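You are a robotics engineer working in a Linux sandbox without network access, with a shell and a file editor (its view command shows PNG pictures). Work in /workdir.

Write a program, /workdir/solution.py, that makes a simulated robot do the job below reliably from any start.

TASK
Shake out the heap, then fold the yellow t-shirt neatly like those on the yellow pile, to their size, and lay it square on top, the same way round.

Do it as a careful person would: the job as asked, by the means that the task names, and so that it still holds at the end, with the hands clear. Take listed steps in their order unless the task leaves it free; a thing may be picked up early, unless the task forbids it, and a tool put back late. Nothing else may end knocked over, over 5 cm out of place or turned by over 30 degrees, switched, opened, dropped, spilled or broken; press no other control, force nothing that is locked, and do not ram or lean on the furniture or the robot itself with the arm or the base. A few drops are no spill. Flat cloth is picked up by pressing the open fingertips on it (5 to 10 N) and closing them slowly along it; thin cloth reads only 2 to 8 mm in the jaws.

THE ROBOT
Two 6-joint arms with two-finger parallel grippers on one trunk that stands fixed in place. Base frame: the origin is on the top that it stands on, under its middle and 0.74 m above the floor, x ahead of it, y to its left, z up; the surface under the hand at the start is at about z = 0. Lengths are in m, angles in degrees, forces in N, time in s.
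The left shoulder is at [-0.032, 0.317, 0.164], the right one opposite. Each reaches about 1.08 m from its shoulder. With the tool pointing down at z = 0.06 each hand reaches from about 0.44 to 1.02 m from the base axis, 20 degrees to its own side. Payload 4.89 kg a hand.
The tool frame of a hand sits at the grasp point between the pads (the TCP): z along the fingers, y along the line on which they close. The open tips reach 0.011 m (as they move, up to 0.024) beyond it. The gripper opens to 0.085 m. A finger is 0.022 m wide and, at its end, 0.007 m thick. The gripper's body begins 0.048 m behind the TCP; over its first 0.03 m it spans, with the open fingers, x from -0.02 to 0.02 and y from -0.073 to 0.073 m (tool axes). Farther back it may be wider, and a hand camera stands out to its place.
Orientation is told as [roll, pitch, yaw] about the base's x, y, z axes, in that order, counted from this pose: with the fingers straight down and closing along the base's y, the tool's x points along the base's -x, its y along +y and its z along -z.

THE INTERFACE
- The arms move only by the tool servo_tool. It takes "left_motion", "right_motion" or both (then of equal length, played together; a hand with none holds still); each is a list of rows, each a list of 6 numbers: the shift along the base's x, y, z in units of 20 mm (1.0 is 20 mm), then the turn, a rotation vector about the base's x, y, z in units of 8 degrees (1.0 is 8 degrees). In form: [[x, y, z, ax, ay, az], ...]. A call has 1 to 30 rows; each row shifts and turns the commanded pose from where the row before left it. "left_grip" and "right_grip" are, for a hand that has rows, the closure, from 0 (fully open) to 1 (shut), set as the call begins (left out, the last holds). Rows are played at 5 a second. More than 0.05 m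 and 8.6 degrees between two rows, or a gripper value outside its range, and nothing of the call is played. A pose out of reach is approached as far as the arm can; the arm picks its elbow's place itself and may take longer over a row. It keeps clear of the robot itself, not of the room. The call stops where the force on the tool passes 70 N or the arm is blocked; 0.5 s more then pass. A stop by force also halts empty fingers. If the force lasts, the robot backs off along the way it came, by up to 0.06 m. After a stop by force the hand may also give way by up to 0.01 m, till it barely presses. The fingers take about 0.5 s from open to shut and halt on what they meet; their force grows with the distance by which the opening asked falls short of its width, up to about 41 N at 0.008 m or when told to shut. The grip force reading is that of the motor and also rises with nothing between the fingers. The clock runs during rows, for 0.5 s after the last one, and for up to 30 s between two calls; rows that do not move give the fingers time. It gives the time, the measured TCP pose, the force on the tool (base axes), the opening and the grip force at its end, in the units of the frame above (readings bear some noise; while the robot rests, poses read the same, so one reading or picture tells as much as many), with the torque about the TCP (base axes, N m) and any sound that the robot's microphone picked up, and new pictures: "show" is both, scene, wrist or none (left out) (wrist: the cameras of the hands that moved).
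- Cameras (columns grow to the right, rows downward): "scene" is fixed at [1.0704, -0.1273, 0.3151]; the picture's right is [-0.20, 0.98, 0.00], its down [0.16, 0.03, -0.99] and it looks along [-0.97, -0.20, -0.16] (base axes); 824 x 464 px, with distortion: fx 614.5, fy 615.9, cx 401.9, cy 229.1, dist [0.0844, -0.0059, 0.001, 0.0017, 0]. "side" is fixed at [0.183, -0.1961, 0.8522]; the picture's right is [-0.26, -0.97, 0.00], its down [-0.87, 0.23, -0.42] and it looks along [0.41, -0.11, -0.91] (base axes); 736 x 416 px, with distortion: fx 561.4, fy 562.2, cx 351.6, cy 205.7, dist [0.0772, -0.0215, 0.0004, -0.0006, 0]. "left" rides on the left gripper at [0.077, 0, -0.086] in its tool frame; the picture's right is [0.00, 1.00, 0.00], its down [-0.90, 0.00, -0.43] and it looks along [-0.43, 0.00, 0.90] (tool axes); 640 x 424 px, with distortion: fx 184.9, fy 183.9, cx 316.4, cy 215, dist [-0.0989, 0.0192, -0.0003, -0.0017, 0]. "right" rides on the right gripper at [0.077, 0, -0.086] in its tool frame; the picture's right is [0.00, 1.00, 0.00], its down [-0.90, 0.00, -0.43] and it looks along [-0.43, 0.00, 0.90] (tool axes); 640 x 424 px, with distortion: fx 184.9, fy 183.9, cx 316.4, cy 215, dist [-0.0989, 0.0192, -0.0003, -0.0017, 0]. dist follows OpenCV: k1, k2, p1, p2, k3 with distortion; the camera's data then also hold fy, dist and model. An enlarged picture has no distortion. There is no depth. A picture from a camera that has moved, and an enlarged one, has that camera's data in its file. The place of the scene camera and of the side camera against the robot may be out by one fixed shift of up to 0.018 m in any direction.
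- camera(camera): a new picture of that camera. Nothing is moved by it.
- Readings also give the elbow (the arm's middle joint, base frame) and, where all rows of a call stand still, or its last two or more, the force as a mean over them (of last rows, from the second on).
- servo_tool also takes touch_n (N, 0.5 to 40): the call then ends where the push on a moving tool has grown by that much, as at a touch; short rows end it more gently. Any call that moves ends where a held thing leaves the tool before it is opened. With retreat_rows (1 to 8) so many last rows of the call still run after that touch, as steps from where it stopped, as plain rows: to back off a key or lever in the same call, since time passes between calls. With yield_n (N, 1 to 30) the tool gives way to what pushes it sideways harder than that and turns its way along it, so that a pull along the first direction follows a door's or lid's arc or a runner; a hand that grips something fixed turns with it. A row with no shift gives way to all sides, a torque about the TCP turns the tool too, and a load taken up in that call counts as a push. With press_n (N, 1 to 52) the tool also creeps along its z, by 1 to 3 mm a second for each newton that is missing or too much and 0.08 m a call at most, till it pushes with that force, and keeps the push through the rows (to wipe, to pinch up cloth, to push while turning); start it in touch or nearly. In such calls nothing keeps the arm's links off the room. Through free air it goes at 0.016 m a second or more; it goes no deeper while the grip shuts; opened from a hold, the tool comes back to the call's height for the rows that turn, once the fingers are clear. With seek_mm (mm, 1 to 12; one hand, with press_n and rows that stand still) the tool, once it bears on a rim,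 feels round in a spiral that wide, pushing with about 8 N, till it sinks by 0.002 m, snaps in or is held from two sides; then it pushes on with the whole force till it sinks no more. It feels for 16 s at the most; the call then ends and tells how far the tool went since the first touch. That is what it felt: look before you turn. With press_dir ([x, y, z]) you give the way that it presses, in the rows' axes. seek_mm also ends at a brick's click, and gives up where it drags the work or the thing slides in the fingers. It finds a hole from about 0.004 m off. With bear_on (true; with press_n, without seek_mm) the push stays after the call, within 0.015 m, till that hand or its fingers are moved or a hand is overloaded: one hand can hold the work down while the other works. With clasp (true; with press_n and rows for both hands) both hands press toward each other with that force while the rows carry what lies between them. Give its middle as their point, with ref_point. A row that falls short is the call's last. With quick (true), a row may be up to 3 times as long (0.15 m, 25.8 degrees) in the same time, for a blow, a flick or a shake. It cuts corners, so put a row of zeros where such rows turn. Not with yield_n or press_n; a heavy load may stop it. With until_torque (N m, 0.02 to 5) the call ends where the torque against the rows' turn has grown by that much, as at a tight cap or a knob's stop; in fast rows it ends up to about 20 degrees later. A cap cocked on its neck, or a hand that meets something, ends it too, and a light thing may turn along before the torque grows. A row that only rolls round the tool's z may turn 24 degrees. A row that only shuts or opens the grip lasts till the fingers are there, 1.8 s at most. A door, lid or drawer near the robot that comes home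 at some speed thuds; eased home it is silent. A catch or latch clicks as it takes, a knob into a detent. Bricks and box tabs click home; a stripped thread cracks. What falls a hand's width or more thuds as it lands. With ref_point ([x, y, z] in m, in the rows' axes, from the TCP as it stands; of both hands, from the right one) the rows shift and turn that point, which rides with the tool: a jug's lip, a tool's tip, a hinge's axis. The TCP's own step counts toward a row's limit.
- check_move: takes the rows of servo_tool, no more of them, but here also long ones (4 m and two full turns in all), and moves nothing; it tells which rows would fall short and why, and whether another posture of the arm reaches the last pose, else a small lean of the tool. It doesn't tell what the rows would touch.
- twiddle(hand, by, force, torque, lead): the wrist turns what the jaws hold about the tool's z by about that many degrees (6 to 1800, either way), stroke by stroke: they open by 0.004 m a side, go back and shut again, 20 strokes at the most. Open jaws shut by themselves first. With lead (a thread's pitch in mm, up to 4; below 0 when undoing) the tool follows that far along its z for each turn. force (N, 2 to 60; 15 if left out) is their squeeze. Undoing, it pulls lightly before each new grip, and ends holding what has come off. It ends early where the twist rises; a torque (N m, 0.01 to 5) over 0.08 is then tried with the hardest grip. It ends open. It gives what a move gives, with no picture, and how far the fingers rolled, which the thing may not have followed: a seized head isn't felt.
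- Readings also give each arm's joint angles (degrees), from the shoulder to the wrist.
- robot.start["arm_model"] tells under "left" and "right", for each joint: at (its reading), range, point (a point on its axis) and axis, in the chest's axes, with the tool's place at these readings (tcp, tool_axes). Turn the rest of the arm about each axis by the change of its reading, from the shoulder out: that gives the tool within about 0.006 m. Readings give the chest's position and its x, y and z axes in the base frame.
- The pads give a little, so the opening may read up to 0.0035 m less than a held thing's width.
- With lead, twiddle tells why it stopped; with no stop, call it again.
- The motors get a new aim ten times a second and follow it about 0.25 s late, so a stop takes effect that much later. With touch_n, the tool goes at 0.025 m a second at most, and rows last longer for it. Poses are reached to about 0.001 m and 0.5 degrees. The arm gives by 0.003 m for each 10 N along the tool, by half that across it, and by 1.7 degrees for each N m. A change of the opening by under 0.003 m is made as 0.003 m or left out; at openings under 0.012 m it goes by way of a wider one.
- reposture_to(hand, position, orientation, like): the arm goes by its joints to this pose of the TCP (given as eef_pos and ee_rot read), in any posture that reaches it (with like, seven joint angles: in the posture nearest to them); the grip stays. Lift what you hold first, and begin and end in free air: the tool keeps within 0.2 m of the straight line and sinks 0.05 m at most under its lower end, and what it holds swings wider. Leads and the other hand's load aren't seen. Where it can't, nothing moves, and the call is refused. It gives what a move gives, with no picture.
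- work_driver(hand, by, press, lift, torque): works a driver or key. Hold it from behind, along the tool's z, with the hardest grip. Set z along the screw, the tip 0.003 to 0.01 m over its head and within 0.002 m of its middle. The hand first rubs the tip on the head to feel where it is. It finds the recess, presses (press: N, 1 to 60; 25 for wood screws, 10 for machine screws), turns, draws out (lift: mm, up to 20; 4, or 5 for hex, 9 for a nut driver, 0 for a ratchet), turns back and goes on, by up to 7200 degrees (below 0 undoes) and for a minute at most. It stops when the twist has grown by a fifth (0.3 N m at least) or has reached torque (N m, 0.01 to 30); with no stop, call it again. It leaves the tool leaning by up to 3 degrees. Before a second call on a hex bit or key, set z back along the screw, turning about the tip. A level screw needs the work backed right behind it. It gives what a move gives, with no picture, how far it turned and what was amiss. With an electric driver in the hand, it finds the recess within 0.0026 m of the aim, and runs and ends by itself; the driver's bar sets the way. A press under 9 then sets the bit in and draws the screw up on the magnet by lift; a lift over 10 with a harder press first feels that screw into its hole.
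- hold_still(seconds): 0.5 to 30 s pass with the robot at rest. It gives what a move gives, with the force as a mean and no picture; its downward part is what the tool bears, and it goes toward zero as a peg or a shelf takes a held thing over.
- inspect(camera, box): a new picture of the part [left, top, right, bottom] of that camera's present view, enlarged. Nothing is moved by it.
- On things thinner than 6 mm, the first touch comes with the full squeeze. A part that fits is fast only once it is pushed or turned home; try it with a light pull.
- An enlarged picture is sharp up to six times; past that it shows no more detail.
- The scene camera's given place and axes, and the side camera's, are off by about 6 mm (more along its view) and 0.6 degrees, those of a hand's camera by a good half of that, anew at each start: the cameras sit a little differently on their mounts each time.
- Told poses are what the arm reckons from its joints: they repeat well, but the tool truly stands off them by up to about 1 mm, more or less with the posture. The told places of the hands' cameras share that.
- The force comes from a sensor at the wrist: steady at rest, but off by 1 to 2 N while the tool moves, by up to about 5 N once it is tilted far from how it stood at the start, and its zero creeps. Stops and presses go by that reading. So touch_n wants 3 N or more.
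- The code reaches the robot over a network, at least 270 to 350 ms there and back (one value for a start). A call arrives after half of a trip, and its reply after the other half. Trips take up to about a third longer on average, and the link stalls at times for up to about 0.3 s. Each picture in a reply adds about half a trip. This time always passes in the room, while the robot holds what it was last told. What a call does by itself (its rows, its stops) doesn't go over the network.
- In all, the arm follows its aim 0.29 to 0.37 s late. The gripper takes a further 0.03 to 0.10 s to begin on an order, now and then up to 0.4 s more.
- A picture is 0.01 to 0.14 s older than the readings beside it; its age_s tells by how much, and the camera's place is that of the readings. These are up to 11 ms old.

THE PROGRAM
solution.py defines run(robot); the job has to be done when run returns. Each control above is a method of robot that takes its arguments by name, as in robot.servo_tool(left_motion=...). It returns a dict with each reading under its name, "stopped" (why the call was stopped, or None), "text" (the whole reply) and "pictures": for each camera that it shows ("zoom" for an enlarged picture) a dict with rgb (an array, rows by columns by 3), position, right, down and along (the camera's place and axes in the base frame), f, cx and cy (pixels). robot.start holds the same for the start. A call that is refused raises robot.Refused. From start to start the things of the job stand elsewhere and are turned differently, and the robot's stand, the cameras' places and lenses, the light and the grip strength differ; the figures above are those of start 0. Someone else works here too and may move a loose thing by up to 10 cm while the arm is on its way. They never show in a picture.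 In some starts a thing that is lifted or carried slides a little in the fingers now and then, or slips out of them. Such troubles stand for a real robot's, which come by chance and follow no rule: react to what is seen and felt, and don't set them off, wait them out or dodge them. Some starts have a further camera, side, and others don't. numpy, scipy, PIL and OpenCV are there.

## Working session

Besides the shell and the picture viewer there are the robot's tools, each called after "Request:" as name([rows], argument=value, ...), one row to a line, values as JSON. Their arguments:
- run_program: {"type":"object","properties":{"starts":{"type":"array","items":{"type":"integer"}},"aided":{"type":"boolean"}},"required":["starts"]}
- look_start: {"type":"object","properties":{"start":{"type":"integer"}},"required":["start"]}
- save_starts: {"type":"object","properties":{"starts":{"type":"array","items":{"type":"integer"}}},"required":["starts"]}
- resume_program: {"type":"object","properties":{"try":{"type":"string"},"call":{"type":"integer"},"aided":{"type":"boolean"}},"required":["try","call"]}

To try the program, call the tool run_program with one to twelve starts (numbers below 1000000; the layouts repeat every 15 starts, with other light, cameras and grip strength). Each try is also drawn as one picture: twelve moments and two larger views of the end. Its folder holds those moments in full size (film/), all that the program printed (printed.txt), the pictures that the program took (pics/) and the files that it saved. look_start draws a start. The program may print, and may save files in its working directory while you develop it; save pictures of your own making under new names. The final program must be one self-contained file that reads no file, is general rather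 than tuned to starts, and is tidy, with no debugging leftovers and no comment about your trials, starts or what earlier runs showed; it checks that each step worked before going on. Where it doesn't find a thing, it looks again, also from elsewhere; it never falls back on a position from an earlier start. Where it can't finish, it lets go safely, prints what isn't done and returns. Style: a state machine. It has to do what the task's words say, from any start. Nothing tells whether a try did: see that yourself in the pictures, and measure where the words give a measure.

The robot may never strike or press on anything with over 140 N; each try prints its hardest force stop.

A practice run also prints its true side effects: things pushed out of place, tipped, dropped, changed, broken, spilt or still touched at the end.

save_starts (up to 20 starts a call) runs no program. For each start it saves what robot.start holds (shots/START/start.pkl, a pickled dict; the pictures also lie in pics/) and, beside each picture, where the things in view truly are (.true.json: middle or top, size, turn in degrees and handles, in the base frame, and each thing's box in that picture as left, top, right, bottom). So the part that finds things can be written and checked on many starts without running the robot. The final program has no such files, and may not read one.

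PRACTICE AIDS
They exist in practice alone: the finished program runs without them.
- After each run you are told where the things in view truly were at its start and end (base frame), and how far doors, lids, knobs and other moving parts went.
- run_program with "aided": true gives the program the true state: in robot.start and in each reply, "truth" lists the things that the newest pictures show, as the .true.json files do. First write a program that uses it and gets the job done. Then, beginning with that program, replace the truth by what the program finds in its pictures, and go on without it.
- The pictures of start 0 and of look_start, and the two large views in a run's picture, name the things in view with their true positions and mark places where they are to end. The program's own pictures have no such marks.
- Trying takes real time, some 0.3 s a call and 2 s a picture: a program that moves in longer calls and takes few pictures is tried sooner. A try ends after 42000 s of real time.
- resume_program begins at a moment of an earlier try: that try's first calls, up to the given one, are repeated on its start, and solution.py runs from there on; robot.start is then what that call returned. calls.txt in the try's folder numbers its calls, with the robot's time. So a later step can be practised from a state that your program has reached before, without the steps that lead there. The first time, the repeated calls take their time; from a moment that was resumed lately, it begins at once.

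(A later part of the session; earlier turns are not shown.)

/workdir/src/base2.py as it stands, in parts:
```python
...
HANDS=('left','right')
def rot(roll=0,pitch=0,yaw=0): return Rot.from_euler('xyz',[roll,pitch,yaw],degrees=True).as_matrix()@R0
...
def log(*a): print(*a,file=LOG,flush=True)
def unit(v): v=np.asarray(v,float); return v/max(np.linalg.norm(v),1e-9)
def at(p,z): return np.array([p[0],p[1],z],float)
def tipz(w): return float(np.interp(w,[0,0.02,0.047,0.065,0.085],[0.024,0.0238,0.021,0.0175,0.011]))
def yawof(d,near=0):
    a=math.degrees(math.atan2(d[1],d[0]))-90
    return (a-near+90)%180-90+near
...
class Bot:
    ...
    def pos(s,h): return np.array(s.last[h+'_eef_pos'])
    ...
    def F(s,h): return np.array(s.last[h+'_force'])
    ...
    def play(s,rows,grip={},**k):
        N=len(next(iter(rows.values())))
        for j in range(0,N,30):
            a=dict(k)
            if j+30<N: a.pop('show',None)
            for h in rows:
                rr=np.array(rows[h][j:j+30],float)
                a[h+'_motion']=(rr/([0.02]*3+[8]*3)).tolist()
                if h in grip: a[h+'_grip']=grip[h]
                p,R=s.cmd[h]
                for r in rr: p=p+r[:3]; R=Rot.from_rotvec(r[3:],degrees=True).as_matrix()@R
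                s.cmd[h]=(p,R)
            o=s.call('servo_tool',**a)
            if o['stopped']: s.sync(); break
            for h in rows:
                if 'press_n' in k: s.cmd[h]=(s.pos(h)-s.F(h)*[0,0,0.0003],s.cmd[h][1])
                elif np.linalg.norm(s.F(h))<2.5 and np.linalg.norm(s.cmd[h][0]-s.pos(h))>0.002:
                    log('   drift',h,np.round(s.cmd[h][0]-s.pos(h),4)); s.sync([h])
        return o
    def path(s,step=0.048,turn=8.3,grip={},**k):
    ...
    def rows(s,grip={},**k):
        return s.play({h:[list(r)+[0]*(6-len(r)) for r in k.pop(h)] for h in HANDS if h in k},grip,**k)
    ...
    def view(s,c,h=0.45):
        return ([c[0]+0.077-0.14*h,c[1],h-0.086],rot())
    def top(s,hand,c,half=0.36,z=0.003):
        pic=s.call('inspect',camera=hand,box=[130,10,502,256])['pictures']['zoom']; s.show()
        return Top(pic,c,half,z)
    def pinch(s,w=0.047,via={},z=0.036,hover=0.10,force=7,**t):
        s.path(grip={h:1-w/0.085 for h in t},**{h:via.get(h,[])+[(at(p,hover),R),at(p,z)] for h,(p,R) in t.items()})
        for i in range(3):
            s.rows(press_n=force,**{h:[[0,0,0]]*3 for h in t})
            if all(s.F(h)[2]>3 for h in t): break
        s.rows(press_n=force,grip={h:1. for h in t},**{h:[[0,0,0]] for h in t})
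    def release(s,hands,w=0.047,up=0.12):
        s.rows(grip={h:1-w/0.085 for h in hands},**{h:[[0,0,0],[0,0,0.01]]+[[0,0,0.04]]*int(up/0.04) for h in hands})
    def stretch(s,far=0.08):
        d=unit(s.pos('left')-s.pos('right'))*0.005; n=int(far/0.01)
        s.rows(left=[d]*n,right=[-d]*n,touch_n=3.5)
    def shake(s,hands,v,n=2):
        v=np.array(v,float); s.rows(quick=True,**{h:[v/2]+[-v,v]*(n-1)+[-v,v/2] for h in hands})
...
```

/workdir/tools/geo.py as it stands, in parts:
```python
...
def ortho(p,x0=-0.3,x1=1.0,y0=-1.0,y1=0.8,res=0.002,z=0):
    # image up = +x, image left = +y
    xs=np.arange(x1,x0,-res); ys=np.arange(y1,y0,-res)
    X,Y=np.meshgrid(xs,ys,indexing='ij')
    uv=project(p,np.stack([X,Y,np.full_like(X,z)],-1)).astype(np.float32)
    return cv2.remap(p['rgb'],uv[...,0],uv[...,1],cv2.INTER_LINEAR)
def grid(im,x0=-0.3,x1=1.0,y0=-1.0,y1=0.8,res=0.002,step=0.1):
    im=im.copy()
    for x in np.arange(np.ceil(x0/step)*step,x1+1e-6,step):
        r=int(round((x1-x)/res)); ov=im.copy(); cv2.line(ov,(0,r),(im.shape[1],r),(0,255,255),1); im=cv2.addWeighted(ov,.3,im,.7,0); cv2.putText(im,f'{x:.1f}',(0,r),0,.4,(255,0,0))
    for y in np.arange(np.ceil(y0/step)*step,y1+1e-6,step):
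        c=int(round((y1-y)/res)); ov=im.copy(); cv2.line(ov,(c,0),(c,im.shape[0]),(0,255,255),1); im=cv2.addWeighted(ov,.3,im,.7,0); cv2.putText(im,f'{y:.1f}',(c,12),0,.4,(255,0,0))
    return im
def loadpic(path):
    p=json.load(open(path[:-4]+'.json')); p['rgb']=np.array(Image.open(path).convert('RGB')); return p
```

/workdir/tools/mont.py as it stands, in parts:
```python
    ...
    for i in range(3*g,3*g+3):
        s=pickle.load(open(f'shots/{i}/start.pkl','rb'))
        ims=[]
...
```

View /workdir/view/o1.png

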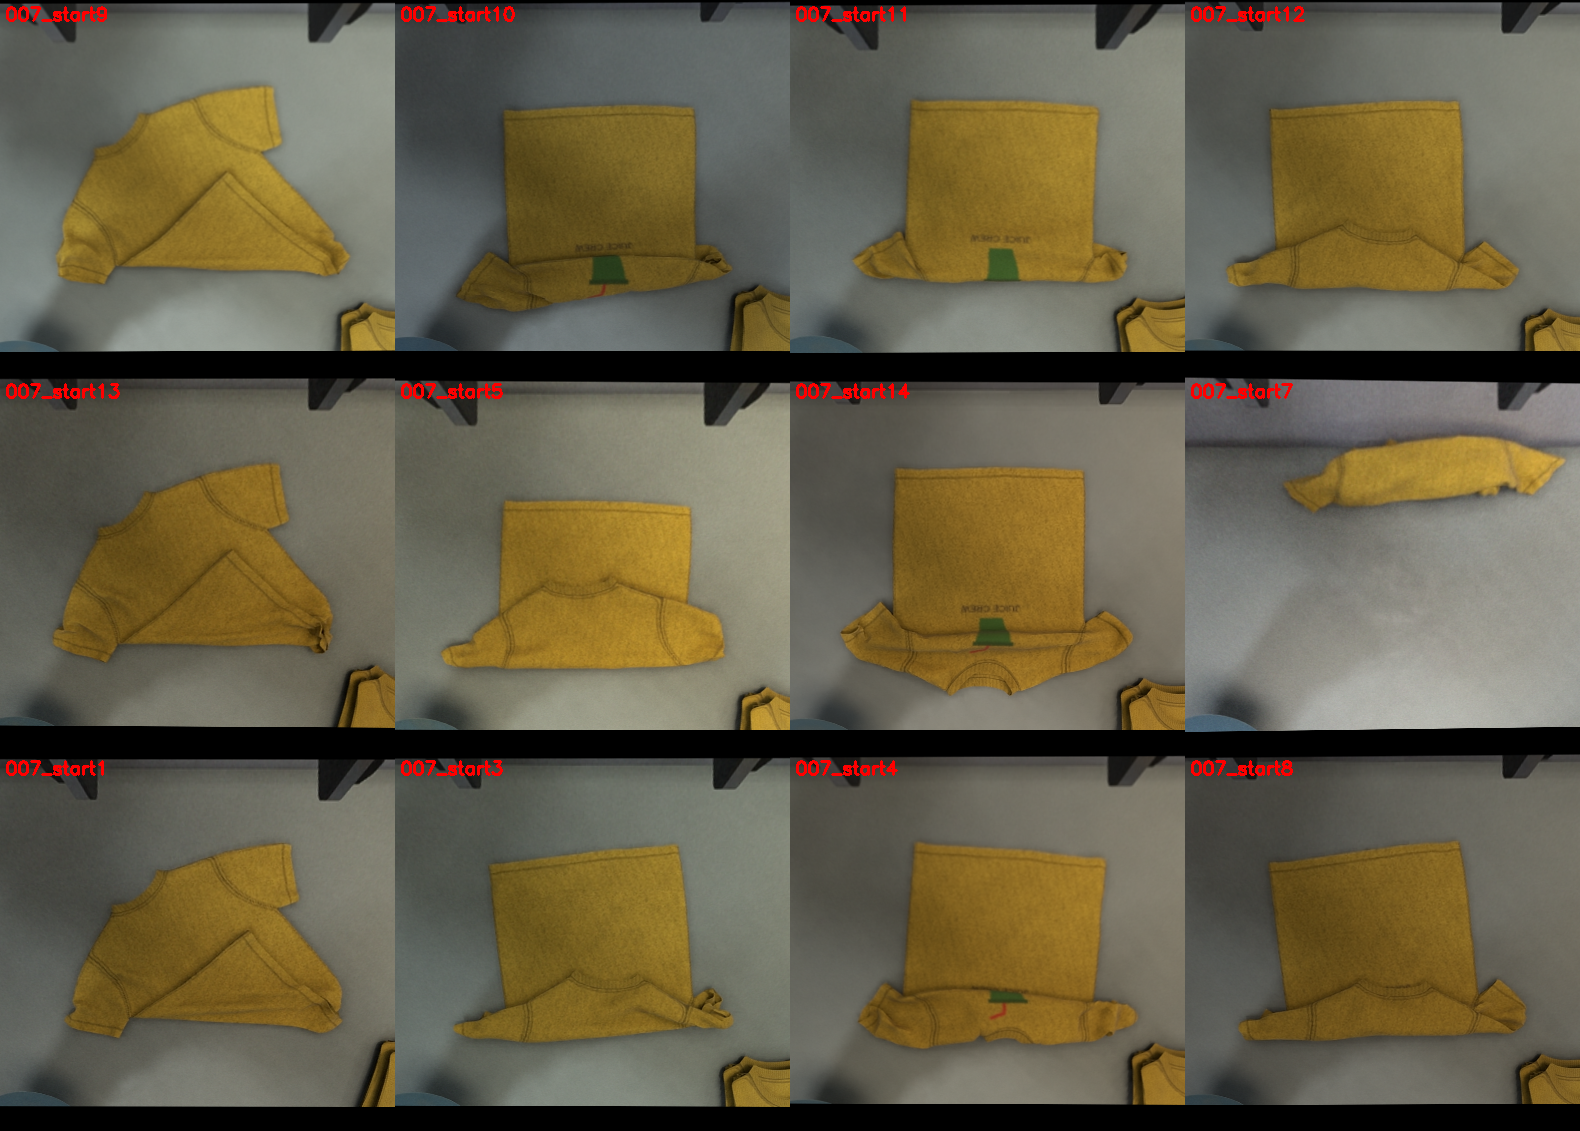

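View /workdir/view/o.png

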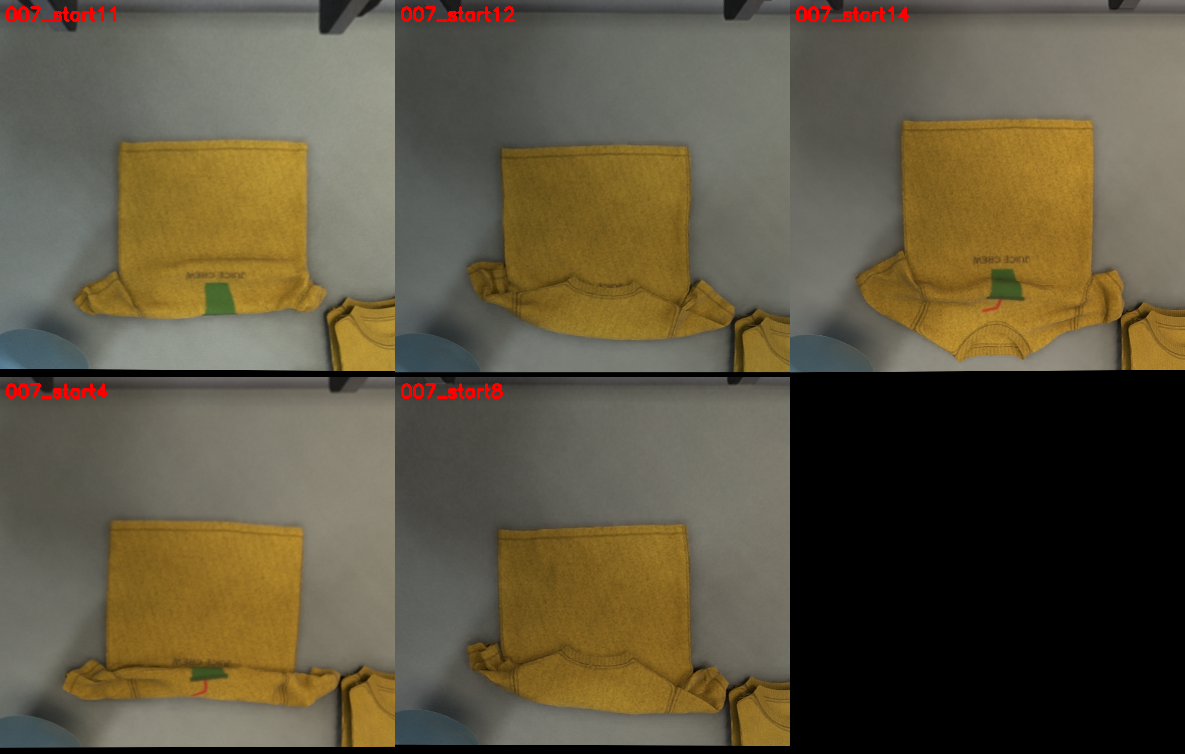

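```bash
cd /workdir
cat > tools/m4.py <<'E'
import sys;sys.path.insert(0,'tools')
from geo import *
ims=[]
for i in range(15):
    s=pickle.load(open(f'shots/{i}/start.pkl','rb'))
    k=dict(x0=-0.1,x1=0.9,y0=-0.7,y1=0.7,res=0.0036)
    a=ortho(s['pictures']['right'],**k); b=ortho(s['pictures']['side'],**k)
    a=np.where((a.max(-1)==0)[...,None],b,a)
    a=grid(a,step=0.2,**k); cv2.putText(a,str(i),(5,40),0,1,(255,0,0),2); ims.append(a)
Image.fromarray(np.vstack([np.hstack(ims[i:i+5]) for i in range(0,15,5)])).save('view/o.png')
E
python3 tools/m4.py; grep -h "^truly" /dev/null; python3 - <<'E'
import glob,json
for d in sorted(glob.glob('/workdir/shots/*'),key=lambda s:int(s.split('/')[-1])%15):
    i=int(d.split('/')[-1]); seen=set()
    for f in glob.glob(d+'/pics/*.true.json'):
        for t in json.load(open(f))['things']:
            if t['name'].startswith('light') or (t['name'].startswith('folded') and t['centre'][2]>.02): seen.add((t['name'][:5],tuple(t['centre'][:2]),t.get('yaw')))
    if seen: print(i%15,seen,end=' | ')
E
```

```text
0 {('folde', (0.188, 0.1), 132.0)} | 0 {('folde', (0.188, 0.1), 132.0)} | 0 {('light', (0.399, -0.944), None)} | 0 {('folde', (0.188, 0.1), 132.0)} | 0 {('folde', (0.188, 0.1), 132.0)} | 1 {('light', (0.736, 0.65), None)} | 3 {('folde', (0.135, -0.177), -88.0)} | 4 {('light', (0.736, 0.7), None), ('folde', (0.158, -0.193), -91.0)} | 6 {('folde', (0.145, -0.188), -76.0)} | 7 {('light', (0.636, 0.7), None)} | 11 {('folde', (0.143, -0.185), -84.0)} | 11 {('folde', (0.143, -0.185), -84.0)} | 
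```

View /workdir/view/o.png

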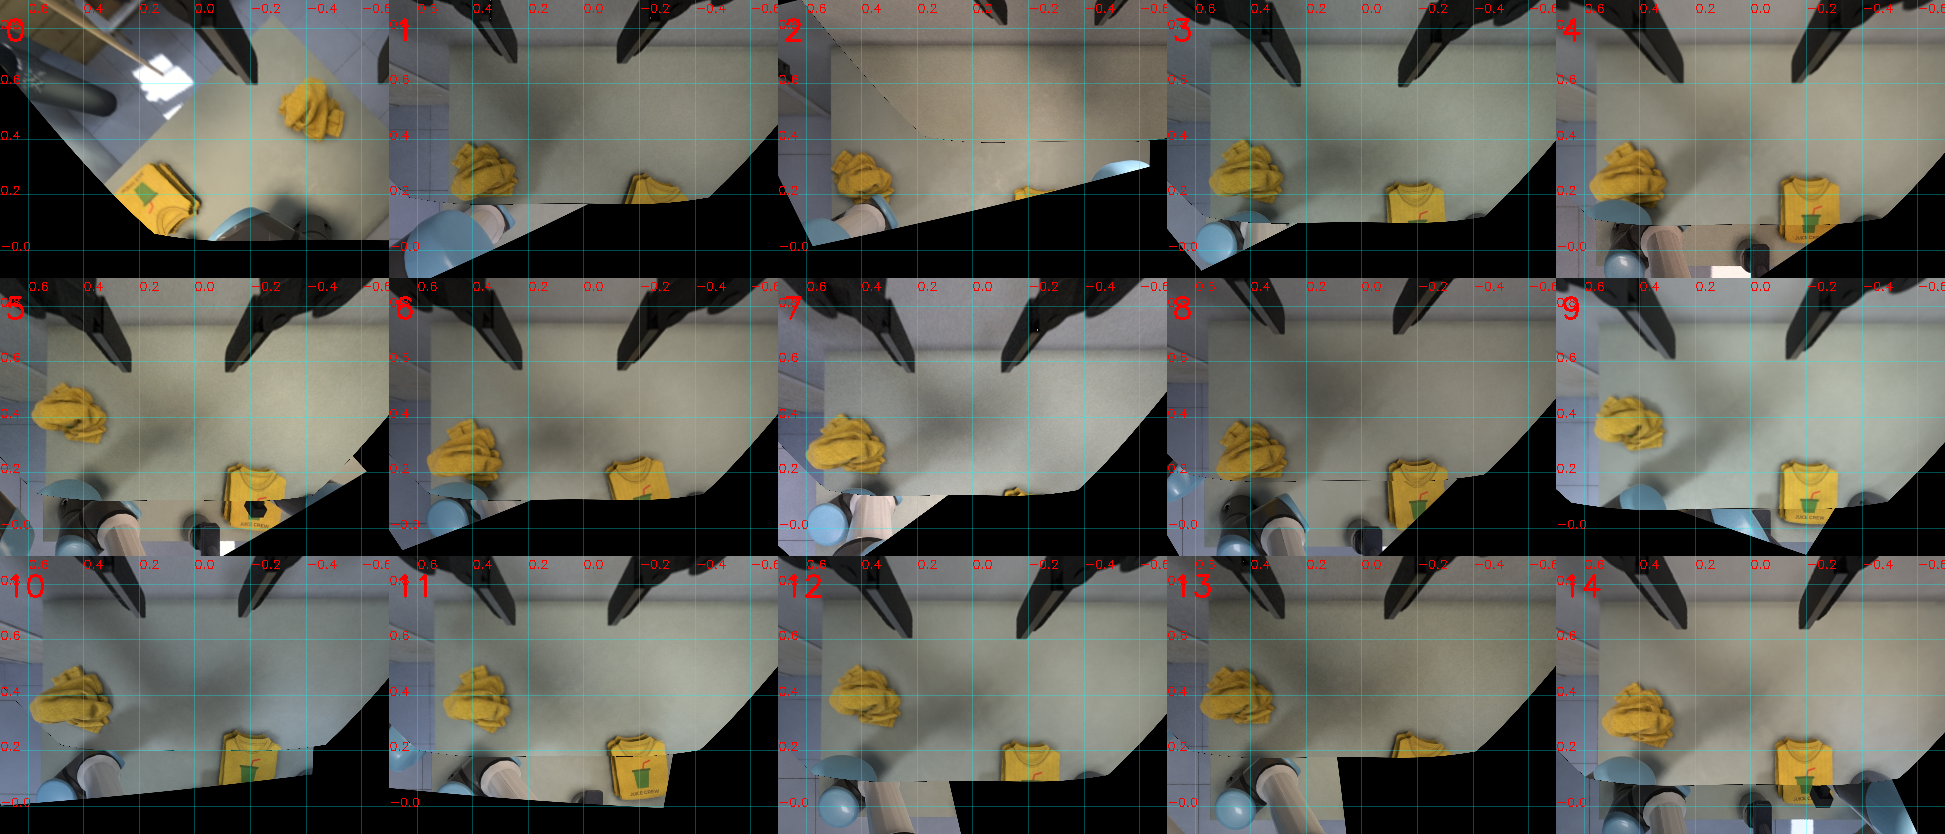

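```bash
cd /workdir; grep -n inspect runs/007_start14/calls.txt; python3 - <<'E'
s=open('src/base2.py').read()
s=s.replace("""    def pinch(s,w=0.047,via={},z=0.036,hover=0.10,force=7,**t):
        s.path(grip={h:1-w/0.085 for h in t},**{h:via.get(h,[])+[(at(p,hover),R),at(p,z)] for h,(p,R) in t.items()})
        for i in range(3):
            s.rows(press_n=force,**{h:[[0,0,0]]*3 for h in t})
            if all(s.F(h)[2]>3 for h in t): break
""","""    def pinch(s,w=0.047,via={},z=0.004,hover=0.08,force=7,**t):
        s.path(grip={h:1-w/0.085 for h in t},**{h:via.get(h,[])+[(at(p,hover),R),at(p,tipz(w)+z+0.005),at(p,tipz(w)+z)] for h,(p,R) in t.items()})
        for i in range(4):
            if all(s.F(h)[2]>3 for h in t): break
            s.rows(press_n=force,**{h:[[0,0,0]]*3 for h in t})
""")
s=s.replace("""                if 'press_n' in k:""","""                if np.linalg.norm(s.cmd[h][0]-s.pos(h))>0.025 and 'press_n' not in k:
                    log(o['text']); raise RuntimeError('short')
                if 'press_n' in k:""").replace("s.pos(h))>0.002:","s.pos(h))>0.004:")
open('src/base2.py','w').write(s)
E
cat > src/e5.py <<'E'
def run(robot):
    b=Bot(robot)
    k=np.array(b.truth['own_corners'])[:2,:2]
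    k=k[np.argsort(-k[:,1])]; e=unit(k[1]-k[0]); n=np.array([e[1],-e[0]]); n*=-np.sign(n[0])
    t={'left':(k[0]+0.016*e+0.013*n,rot(0,0,yawof(e))),'right':(k[1]-0.016*e+0.013*n,rot(0,0,yawof(e)))}
    b.pinch(w=0.04,via={'left':[([0.45,0.45,0.2],None)],'right':[(at(t['right'][0],0.2),None)]},**t)
    y=0.07; w=0.28
    b.path(left=[at(t['left'][0],0.15),([0.5,y+w/2,0.5],rot())],right=[at(t['right'][0],0.15),([0.5,y-w/2,0.5],rot())])
    b.stretch(0.04)
    b.shake(HANDS,[0.12,0,0])
    yl,yr=b.pos('left')[1]-0.003,b.pos('right')[1]+0.003
    b.path(left=[[0.62,yl,0.47],[0.6,yl,0.42],[0.21,yl,0.03]],right=[[0.62,yr,0.47],[0.6,yr,0.42],[0.21,yr,0.03]])
    b.release(HANDS,0.04)
    c=[0.42,y]
    b.path(left=[[0.25,0.3,0.2],([0.35,0.55,0.3],rot())],right=[None,b.view(c,0.5)],grip={'right':0})
    b.top('right',c)
E
cat src/base2.py src/e5.py > solution.py
```

```text
2:2 2.7 s inspect
11:11 25.6 s inspect
23:23 51.5 s inspect
35:35 80.9 s inspect
```

Request:
resume_program(try="007_start14", call=23, aided=true)

```text
start 14: the program ran to its end; ended at 76 s after 10 calls; force stops 0; side effects: none; picture: runs/008_start14/film.png
truly, at the start (base frame, m): yellow t-shirt middle [0.323, 0.371, 0.032], its own corners (two of the hem, then the upper outer ends) [[0.317, 0.292, 0.001], [0.319, 0.365, 0.001], [0.428, 0.407, 0.001], [0.239, 0.327, 0.001]], the middle of its top edge [0.357, 0.451, 0.005], 21% lying open
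truly, at the end (base frame, m): yellow t-shirt middle [0.372, 0.065, 0.006], its own corners (two of the hem, then the upper outer ends) [[0.224, -0.069, 0.011], [0.218, 0.215, 0.019], [0.468, 0.28, 0.003], [0.404, -0.086, 0.001]], the middle of its top edge [0.573, 0.054, 0.003], 81% lying open
```

```bash
cd /workdir; d=$(ls runs | tail -1); echo $d; cut -c1-250 runs/$d/log.txt; tail -3 runs/$d/calls.txt
cat > tools/m5.py <<'E'
import sys,glob;sys.path.insert(0,'tools')
from geo import *
# usage: m5.py run n [x0 x1 y0 y1 res]
d=sys.argv[1]; n=int(sys.argv[2]); box=[float(v) for v in sys.argv[3:]] or [0.1,0.72,-0.25,0.42,0.0014]
ims=[ortho(loadpic(f),*box) for f in sorted(glob.glob(f'runs/{d}/pics/*_zoom.png'))[-n:]]
k=min(4,len(ims))
while len(ims)%k: ims.append(ims[0]*0)
Image.fromarray(np.vstack([np.hstack(ims[i:i+k]) for i in range(0,len(ims),k)])).save('view/o.png')
E
python3 tools/m5.py $d 1 0.1 0.72 -0.25 0.42 0.001
```

```text
008_start14
#1 t=55.7  l=[0.59,0.274,0.026] [0,0,0] w=0.0408 F=[0,0,1] r=[0.588,-0.012,0.026] [0,0,0] w=0.0401 F=[0,0,1]
#2 t=57.3  l=[0.59,0.274,0.024] [0,0,0] w=0.0408 F=[-1,0,7] r=[0.589,-0.012,0.025] [0,0,0] w=0.0403 F=[-1,0,5]
#3 t=58.7  l=[0.591,0.273,0.025] [0,0,0] w=0.0031 F=[0,-4,8] r=[0.589,-0.01,0.026] [0,0,0] w=0.0031 F=[1,4,8]
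#4 t=62.0  l=[0.499,0.21,0.499] [0,0,0] w=0.0029 F=[0,-2,0] r=[0.499,-0.072,0.498] [0,0,0] w=0.0031 F=[1,3,0]
#5 t=63.5 stopped in row 4 (left hand): the force on the tool changed by as much as was asked; the commanded pose now lies on the row's line,as far along as the tool got l=[0.499,0.216,0.499] [-1,0,0] w=0.0031 F=[-1,-5,0] r=[0.499,-0.077,0.498] [0,0,
#6 t=65.6  l=[0.498,0.216,0.5] [0,0,0] w=0.0031 F=[-1,-5,0] r=[0.499,-0.077,0.498] [0,0,0] w=0.0031 F=[0,5,0]
#7 t=70.0  l=[0.209,0.213,0.031] [0,0,0] w=0.0031 F=[0,-3,1] r=[0.211,-0.075,0.031] [0,0,0] w=0.0031 F=[1,4,1]
#8 t=72.3  l=[0.209,0.214,0.161] [0,0,0] w=0.0401 F=[0,0,0] r=[0.21,-0.075,0.162] [0,0,0] w=0.0403 F=[0,0,0]
#9 t=75.5  l=[0.349,0.552,0.3] [0,0,0] w=0.0401 F=[0,0,0] r=[0.427,0.068,0.416] [-1,0,0] w=0.0852 F=[0,0,0]
#10 inspect
   TRUTH {'own_corners': [[0.224,-0.069,0.011],[0.218,0.215,0.019],[0.468,0.28,0.003],[0.404,-0.086,0.001]],'neck': [0.573,0.054,0.003],'lies_open': 0.81,'top_z': 0.029}
31 72.3 s servo_tool
32 75.5 s servo_tool
33 75.9 s inspect
```

View /workdir/view/o.png

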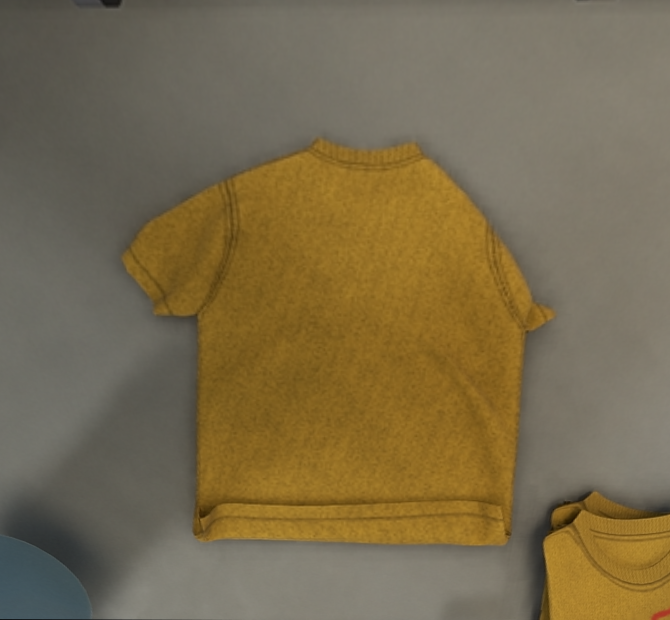

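```bash
cd /workdir
cat > src/e6.py <<'E'
def turned(a): return Rot.from_euler('z',a,degrees=True).as_matrix()
def run(robot):
    b=Bot(robot)
    k=np.array(b.truth['own_corners'])[:,:2]
    log(k)
    H,S=k[0],k[3]
    if k[1][1]<k[0][1]: H=k[1]
    if k[2][1]<k[3][1]: S=k[2]
    t={'left':(H+[-0.013,0.016],rot(0,0,-90+90)),'right':(S+[0.012,0.018],rot())}
    t['left']=(t['left'][0],rot(0,0,0))
    b.pinch(w=0.04,via={'left':[([0.5,0.3,0.2],None)],'right':[(at(t['right'][0],0.2),None)]},**t)
    b.path(left=[at(t['left'][0],0.15),([0.56,0.16,0.35],rot(0,0,45)),([0.55,0.29,0.46],rot(0,0,90))],right=[at(t['right'][0],0.15),([0.40,-0.05,0.4],rot(0,0,45)),([0.55,0.01,0.53],rot(0,0,90))])
    b.stretch(0.06)
    b.shake(HANDS,[0.10,0,0])
    l,r=b.pos('left'),b.pos('right'); d=np.linalg.norm(l-r)-0.006
    dy=math.sqrt(d*d-0.075**2); yl=0.31; yr=yl-dy
    b.path(left=[[0.63,yl,0.42],[0.31,yl,0.03],[0.29,yl,0.03]],right=[[0.63,yr,0.49],[0.27,yr,0.07],[0.215,yr,0.03]])
    b.release(HANDS,0.04)
    c=[0.45,0.1]
    b.path(left=[[0.35,0.35,0.2],([0.35,0.55,0.3],rot())],right=[None,b.view(c,0.5)],grip={'right':0})
    b.top('right',c)
E
cat src/base2.py src/e6.py > solution.py
```

```text
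(no output)
```

Request:
resume_program(try="007_start14", call=23, aided=true)

```text
start 14: the program crashed; ended at 67 s after 6 calls; force stops 0; side effects: tee is still touched; picture: runs/009_start14/film.png
truly, at the start (base frame, m): yellow t-shirt middle [0.323, 0.371, 0.032], its own corners (two of the hem, then the upper outer ends) [[0.317, 0.292, 0.001], [0.319, 0.365, 0.001], [0.428, 0.407, 0.001], [0.239, 0.327, 0.001]], the middle of its top edge [0.357, 0.451, 0.005], 21% lying open
truly, at the end (base frame, m): yellow t-shirt middle [0.579, 0.088, 0.317], its own corners (two of the hem, then the upper outer ends) [[0.6, 0.313, 0.433], [0.62, 0.258, 0.15], [0.55, 0.053, 0.09], [0.599, -0.016, 0.491]], the middle of its top edge [0.549, -0.06, 0.283], 13% lying open
Traceback (most recent call last):
  File "solution.py", line 133, in run
    b.shake(HANDS,[0.10,0,0])
    ~~~~~~~^^^^^^^^^^^^^^^^^^
  File "solution.py", line 116, in shake
    v=np.array(v,float); s.rows(quick=True,**{h:[v/2]+[-v,v]*(n-1)+[-v,v/2] for h in hands})
                         ~~~~~~^^^^^^^^^^^^^^^^^^^^^^^^^^^^^^^^^^^^^^^^^^^^^^^^^^^^^^^^^^^^^
  File "solution.py", line 96, in rows
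    return s.play({h:[list(r)+[0]*(6-len(r)) for r in k.pop(h)] for h in HANDS if h in k},grip,**k)
           ~~~~~~^^^^^^^^^^^^^^^^^^^^^^^^^^^^^^^^^^^^^^^^^^^^^^^^^^^^^^^^^^^^^^^^^^^^^^^^^^^^^^^^^^
  File "solution.py", line 76, in play
    log(o['text']); raise RuntimeError('short')
                    ^^^^^^^^^^^^^^^^^^^^^^^^^^^
RuntimeError: short
```

```bash
cd /workdir; d=$(ls runs | tail -1); echo $d; cut -c1-250 runs/$d/log.txt; tail -1 runs/$d/calls.txt; python3 tools/m5.py $d 1 0.1 0.75 -0.25 0.42 0.001
```

```text
009_start14
[[ 0.601 -0.028]
 [ 0.602  0.29 ]
 [ 0.325  0.355]
 [ 0.322 -0.087]]
#1 t=56.3  l=[0.588,-0.012,0.026] [0,0,0] w=0.0408 F=[0,0,1] r=[0.334,-0.069,0.026] [0,0,0] w=0.0403 F=[0,0,2]
#2 t=57.9  l=[0.588,-0.012,0.024] [0,0,0] w=0.0408 F=[-1,0,6] r=[0.334,-0.069,0.025] [0,0,0] w=0.0403 F=[0,-1,7]
#3 t=59.9  l=[0.589,-0.012,0.026] [0,0,0] w=0.0031 F=[0,0,7] r=[0.335,-0.068,0.027] [0,0,0] w=0.0041 F=[1,1,8]
#4 t=64.0  l=[0.549,0.29,0.459] [0,0,90] w=0.0031 F=[0,-1,0] r=[0.549,0.009,0.53] [0,0,90] w=0.0036 F=[0,1,0]
#5 t=65.8 stopped in row 5 (left hand): the force on the tool changed by as much as was asked; the commanded pose now lies on the row's line,as far along as the tool got l=[0.548,0.301,0.457] [0,0,90] w=0.0031 F=[0,-2,1] r=[0.549,-0.001,0.532] [0,0,9
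#6 t=67.3  l=[0.599,0.3,0.457] [0,0,90] w=0.0031 F=[-1,-3,1] r=[0.573,-0.002,0.531] [0,0,90] w=0.0036 F=[0,4,0]
clock: 67.3
left_eef_pos: [0.599, 0.3004, 0.4566]
left_ee_rot: [-0.1, -0.1, 89.8]
left_force: [-1.3, -3.0, 1.0]
left_moment: [-0.17, -0.14, -0.06]
left_grip_width: 0.0031
left_finger_force: 40.2
left_joint angles: [-1.5, 8.1, 0.0, 65.1, 73.3, 90.1, 88.3]
left_elbow: [0.12, 0.415, 0.5848]
right_eef_pos: [0.573, -0.0021, 0.531]
right_ee_rot: [-0.4, -0.4, 90.0]
right_force: [0.3, 4.0, -0.4]
right_moment: [0.08, -0.05, -0.05]
right_grip_width: 0.0036
right_finger_force: 40.5
right_joint angles: [27.4, 41.0, 0.0, 1.9, 43.4, 89.8, -62.6]
right_elbow: [0.3039, -0.2851, 0.485]
right hand out of reach, approached as far as the arm can: row 1 (row 1: joint 3 at its end (1 is at the shoulder); short by 0.026 m and 0.0 degrees)
left joints allow a turn about the tool's z of: [260.0, -80.0]
right joints allow a turn about the tool's z of: [230.0, -110.0]
chest position: [0.0001, -0.0, 0.164]
chest axes: [[1.0, 0.0, 0.0], [0.0, 1.0, 0.0], [0.0, 0.0, 1.0]]
29 67.3 s servo_tool
```

View /workdir/view/o.png

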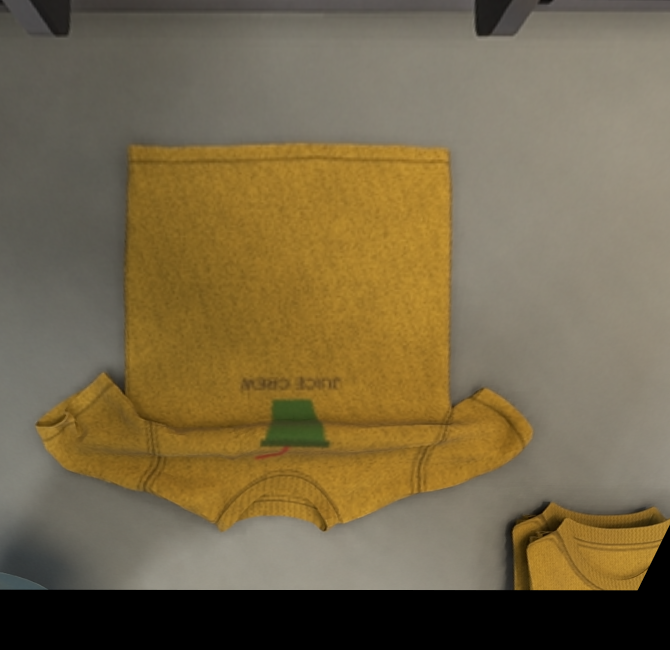

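```bash
cd /workdir; ls; ls src tools runs; wc -l src/*.py
```

```text
pics
runs
shots
solution.py
src
start0
tools
view
runs:
003_start9
004_start9
005_start10
005_start11
005_start12
005_start9
006_start10
006_start11
006_start12
006_start13
006_start5
006_start9
007_start1
007_start10
007_start11
007_start12
007_start13
007_start14
007_start3
007_start4
007_start5
007_start7
007_start8
007_start9
008_start14
009_start14

src:
base0.py
base1.py
base2.py
e1.py
e2.py
e3.py
e4.py
e5.py
e6.py

tools:
geo.py
m2.py
m3.py
m4.py
m5.py
mont.py
   49 src/base0.py
   71 src/base1.py
  119 src/base2.py
   14 src/e1.py
   28 src/e2.py
   26 src/e3.py
   54 src/e4.py
   16 src/e5.py
   21 src/e6.py
  398 total
```

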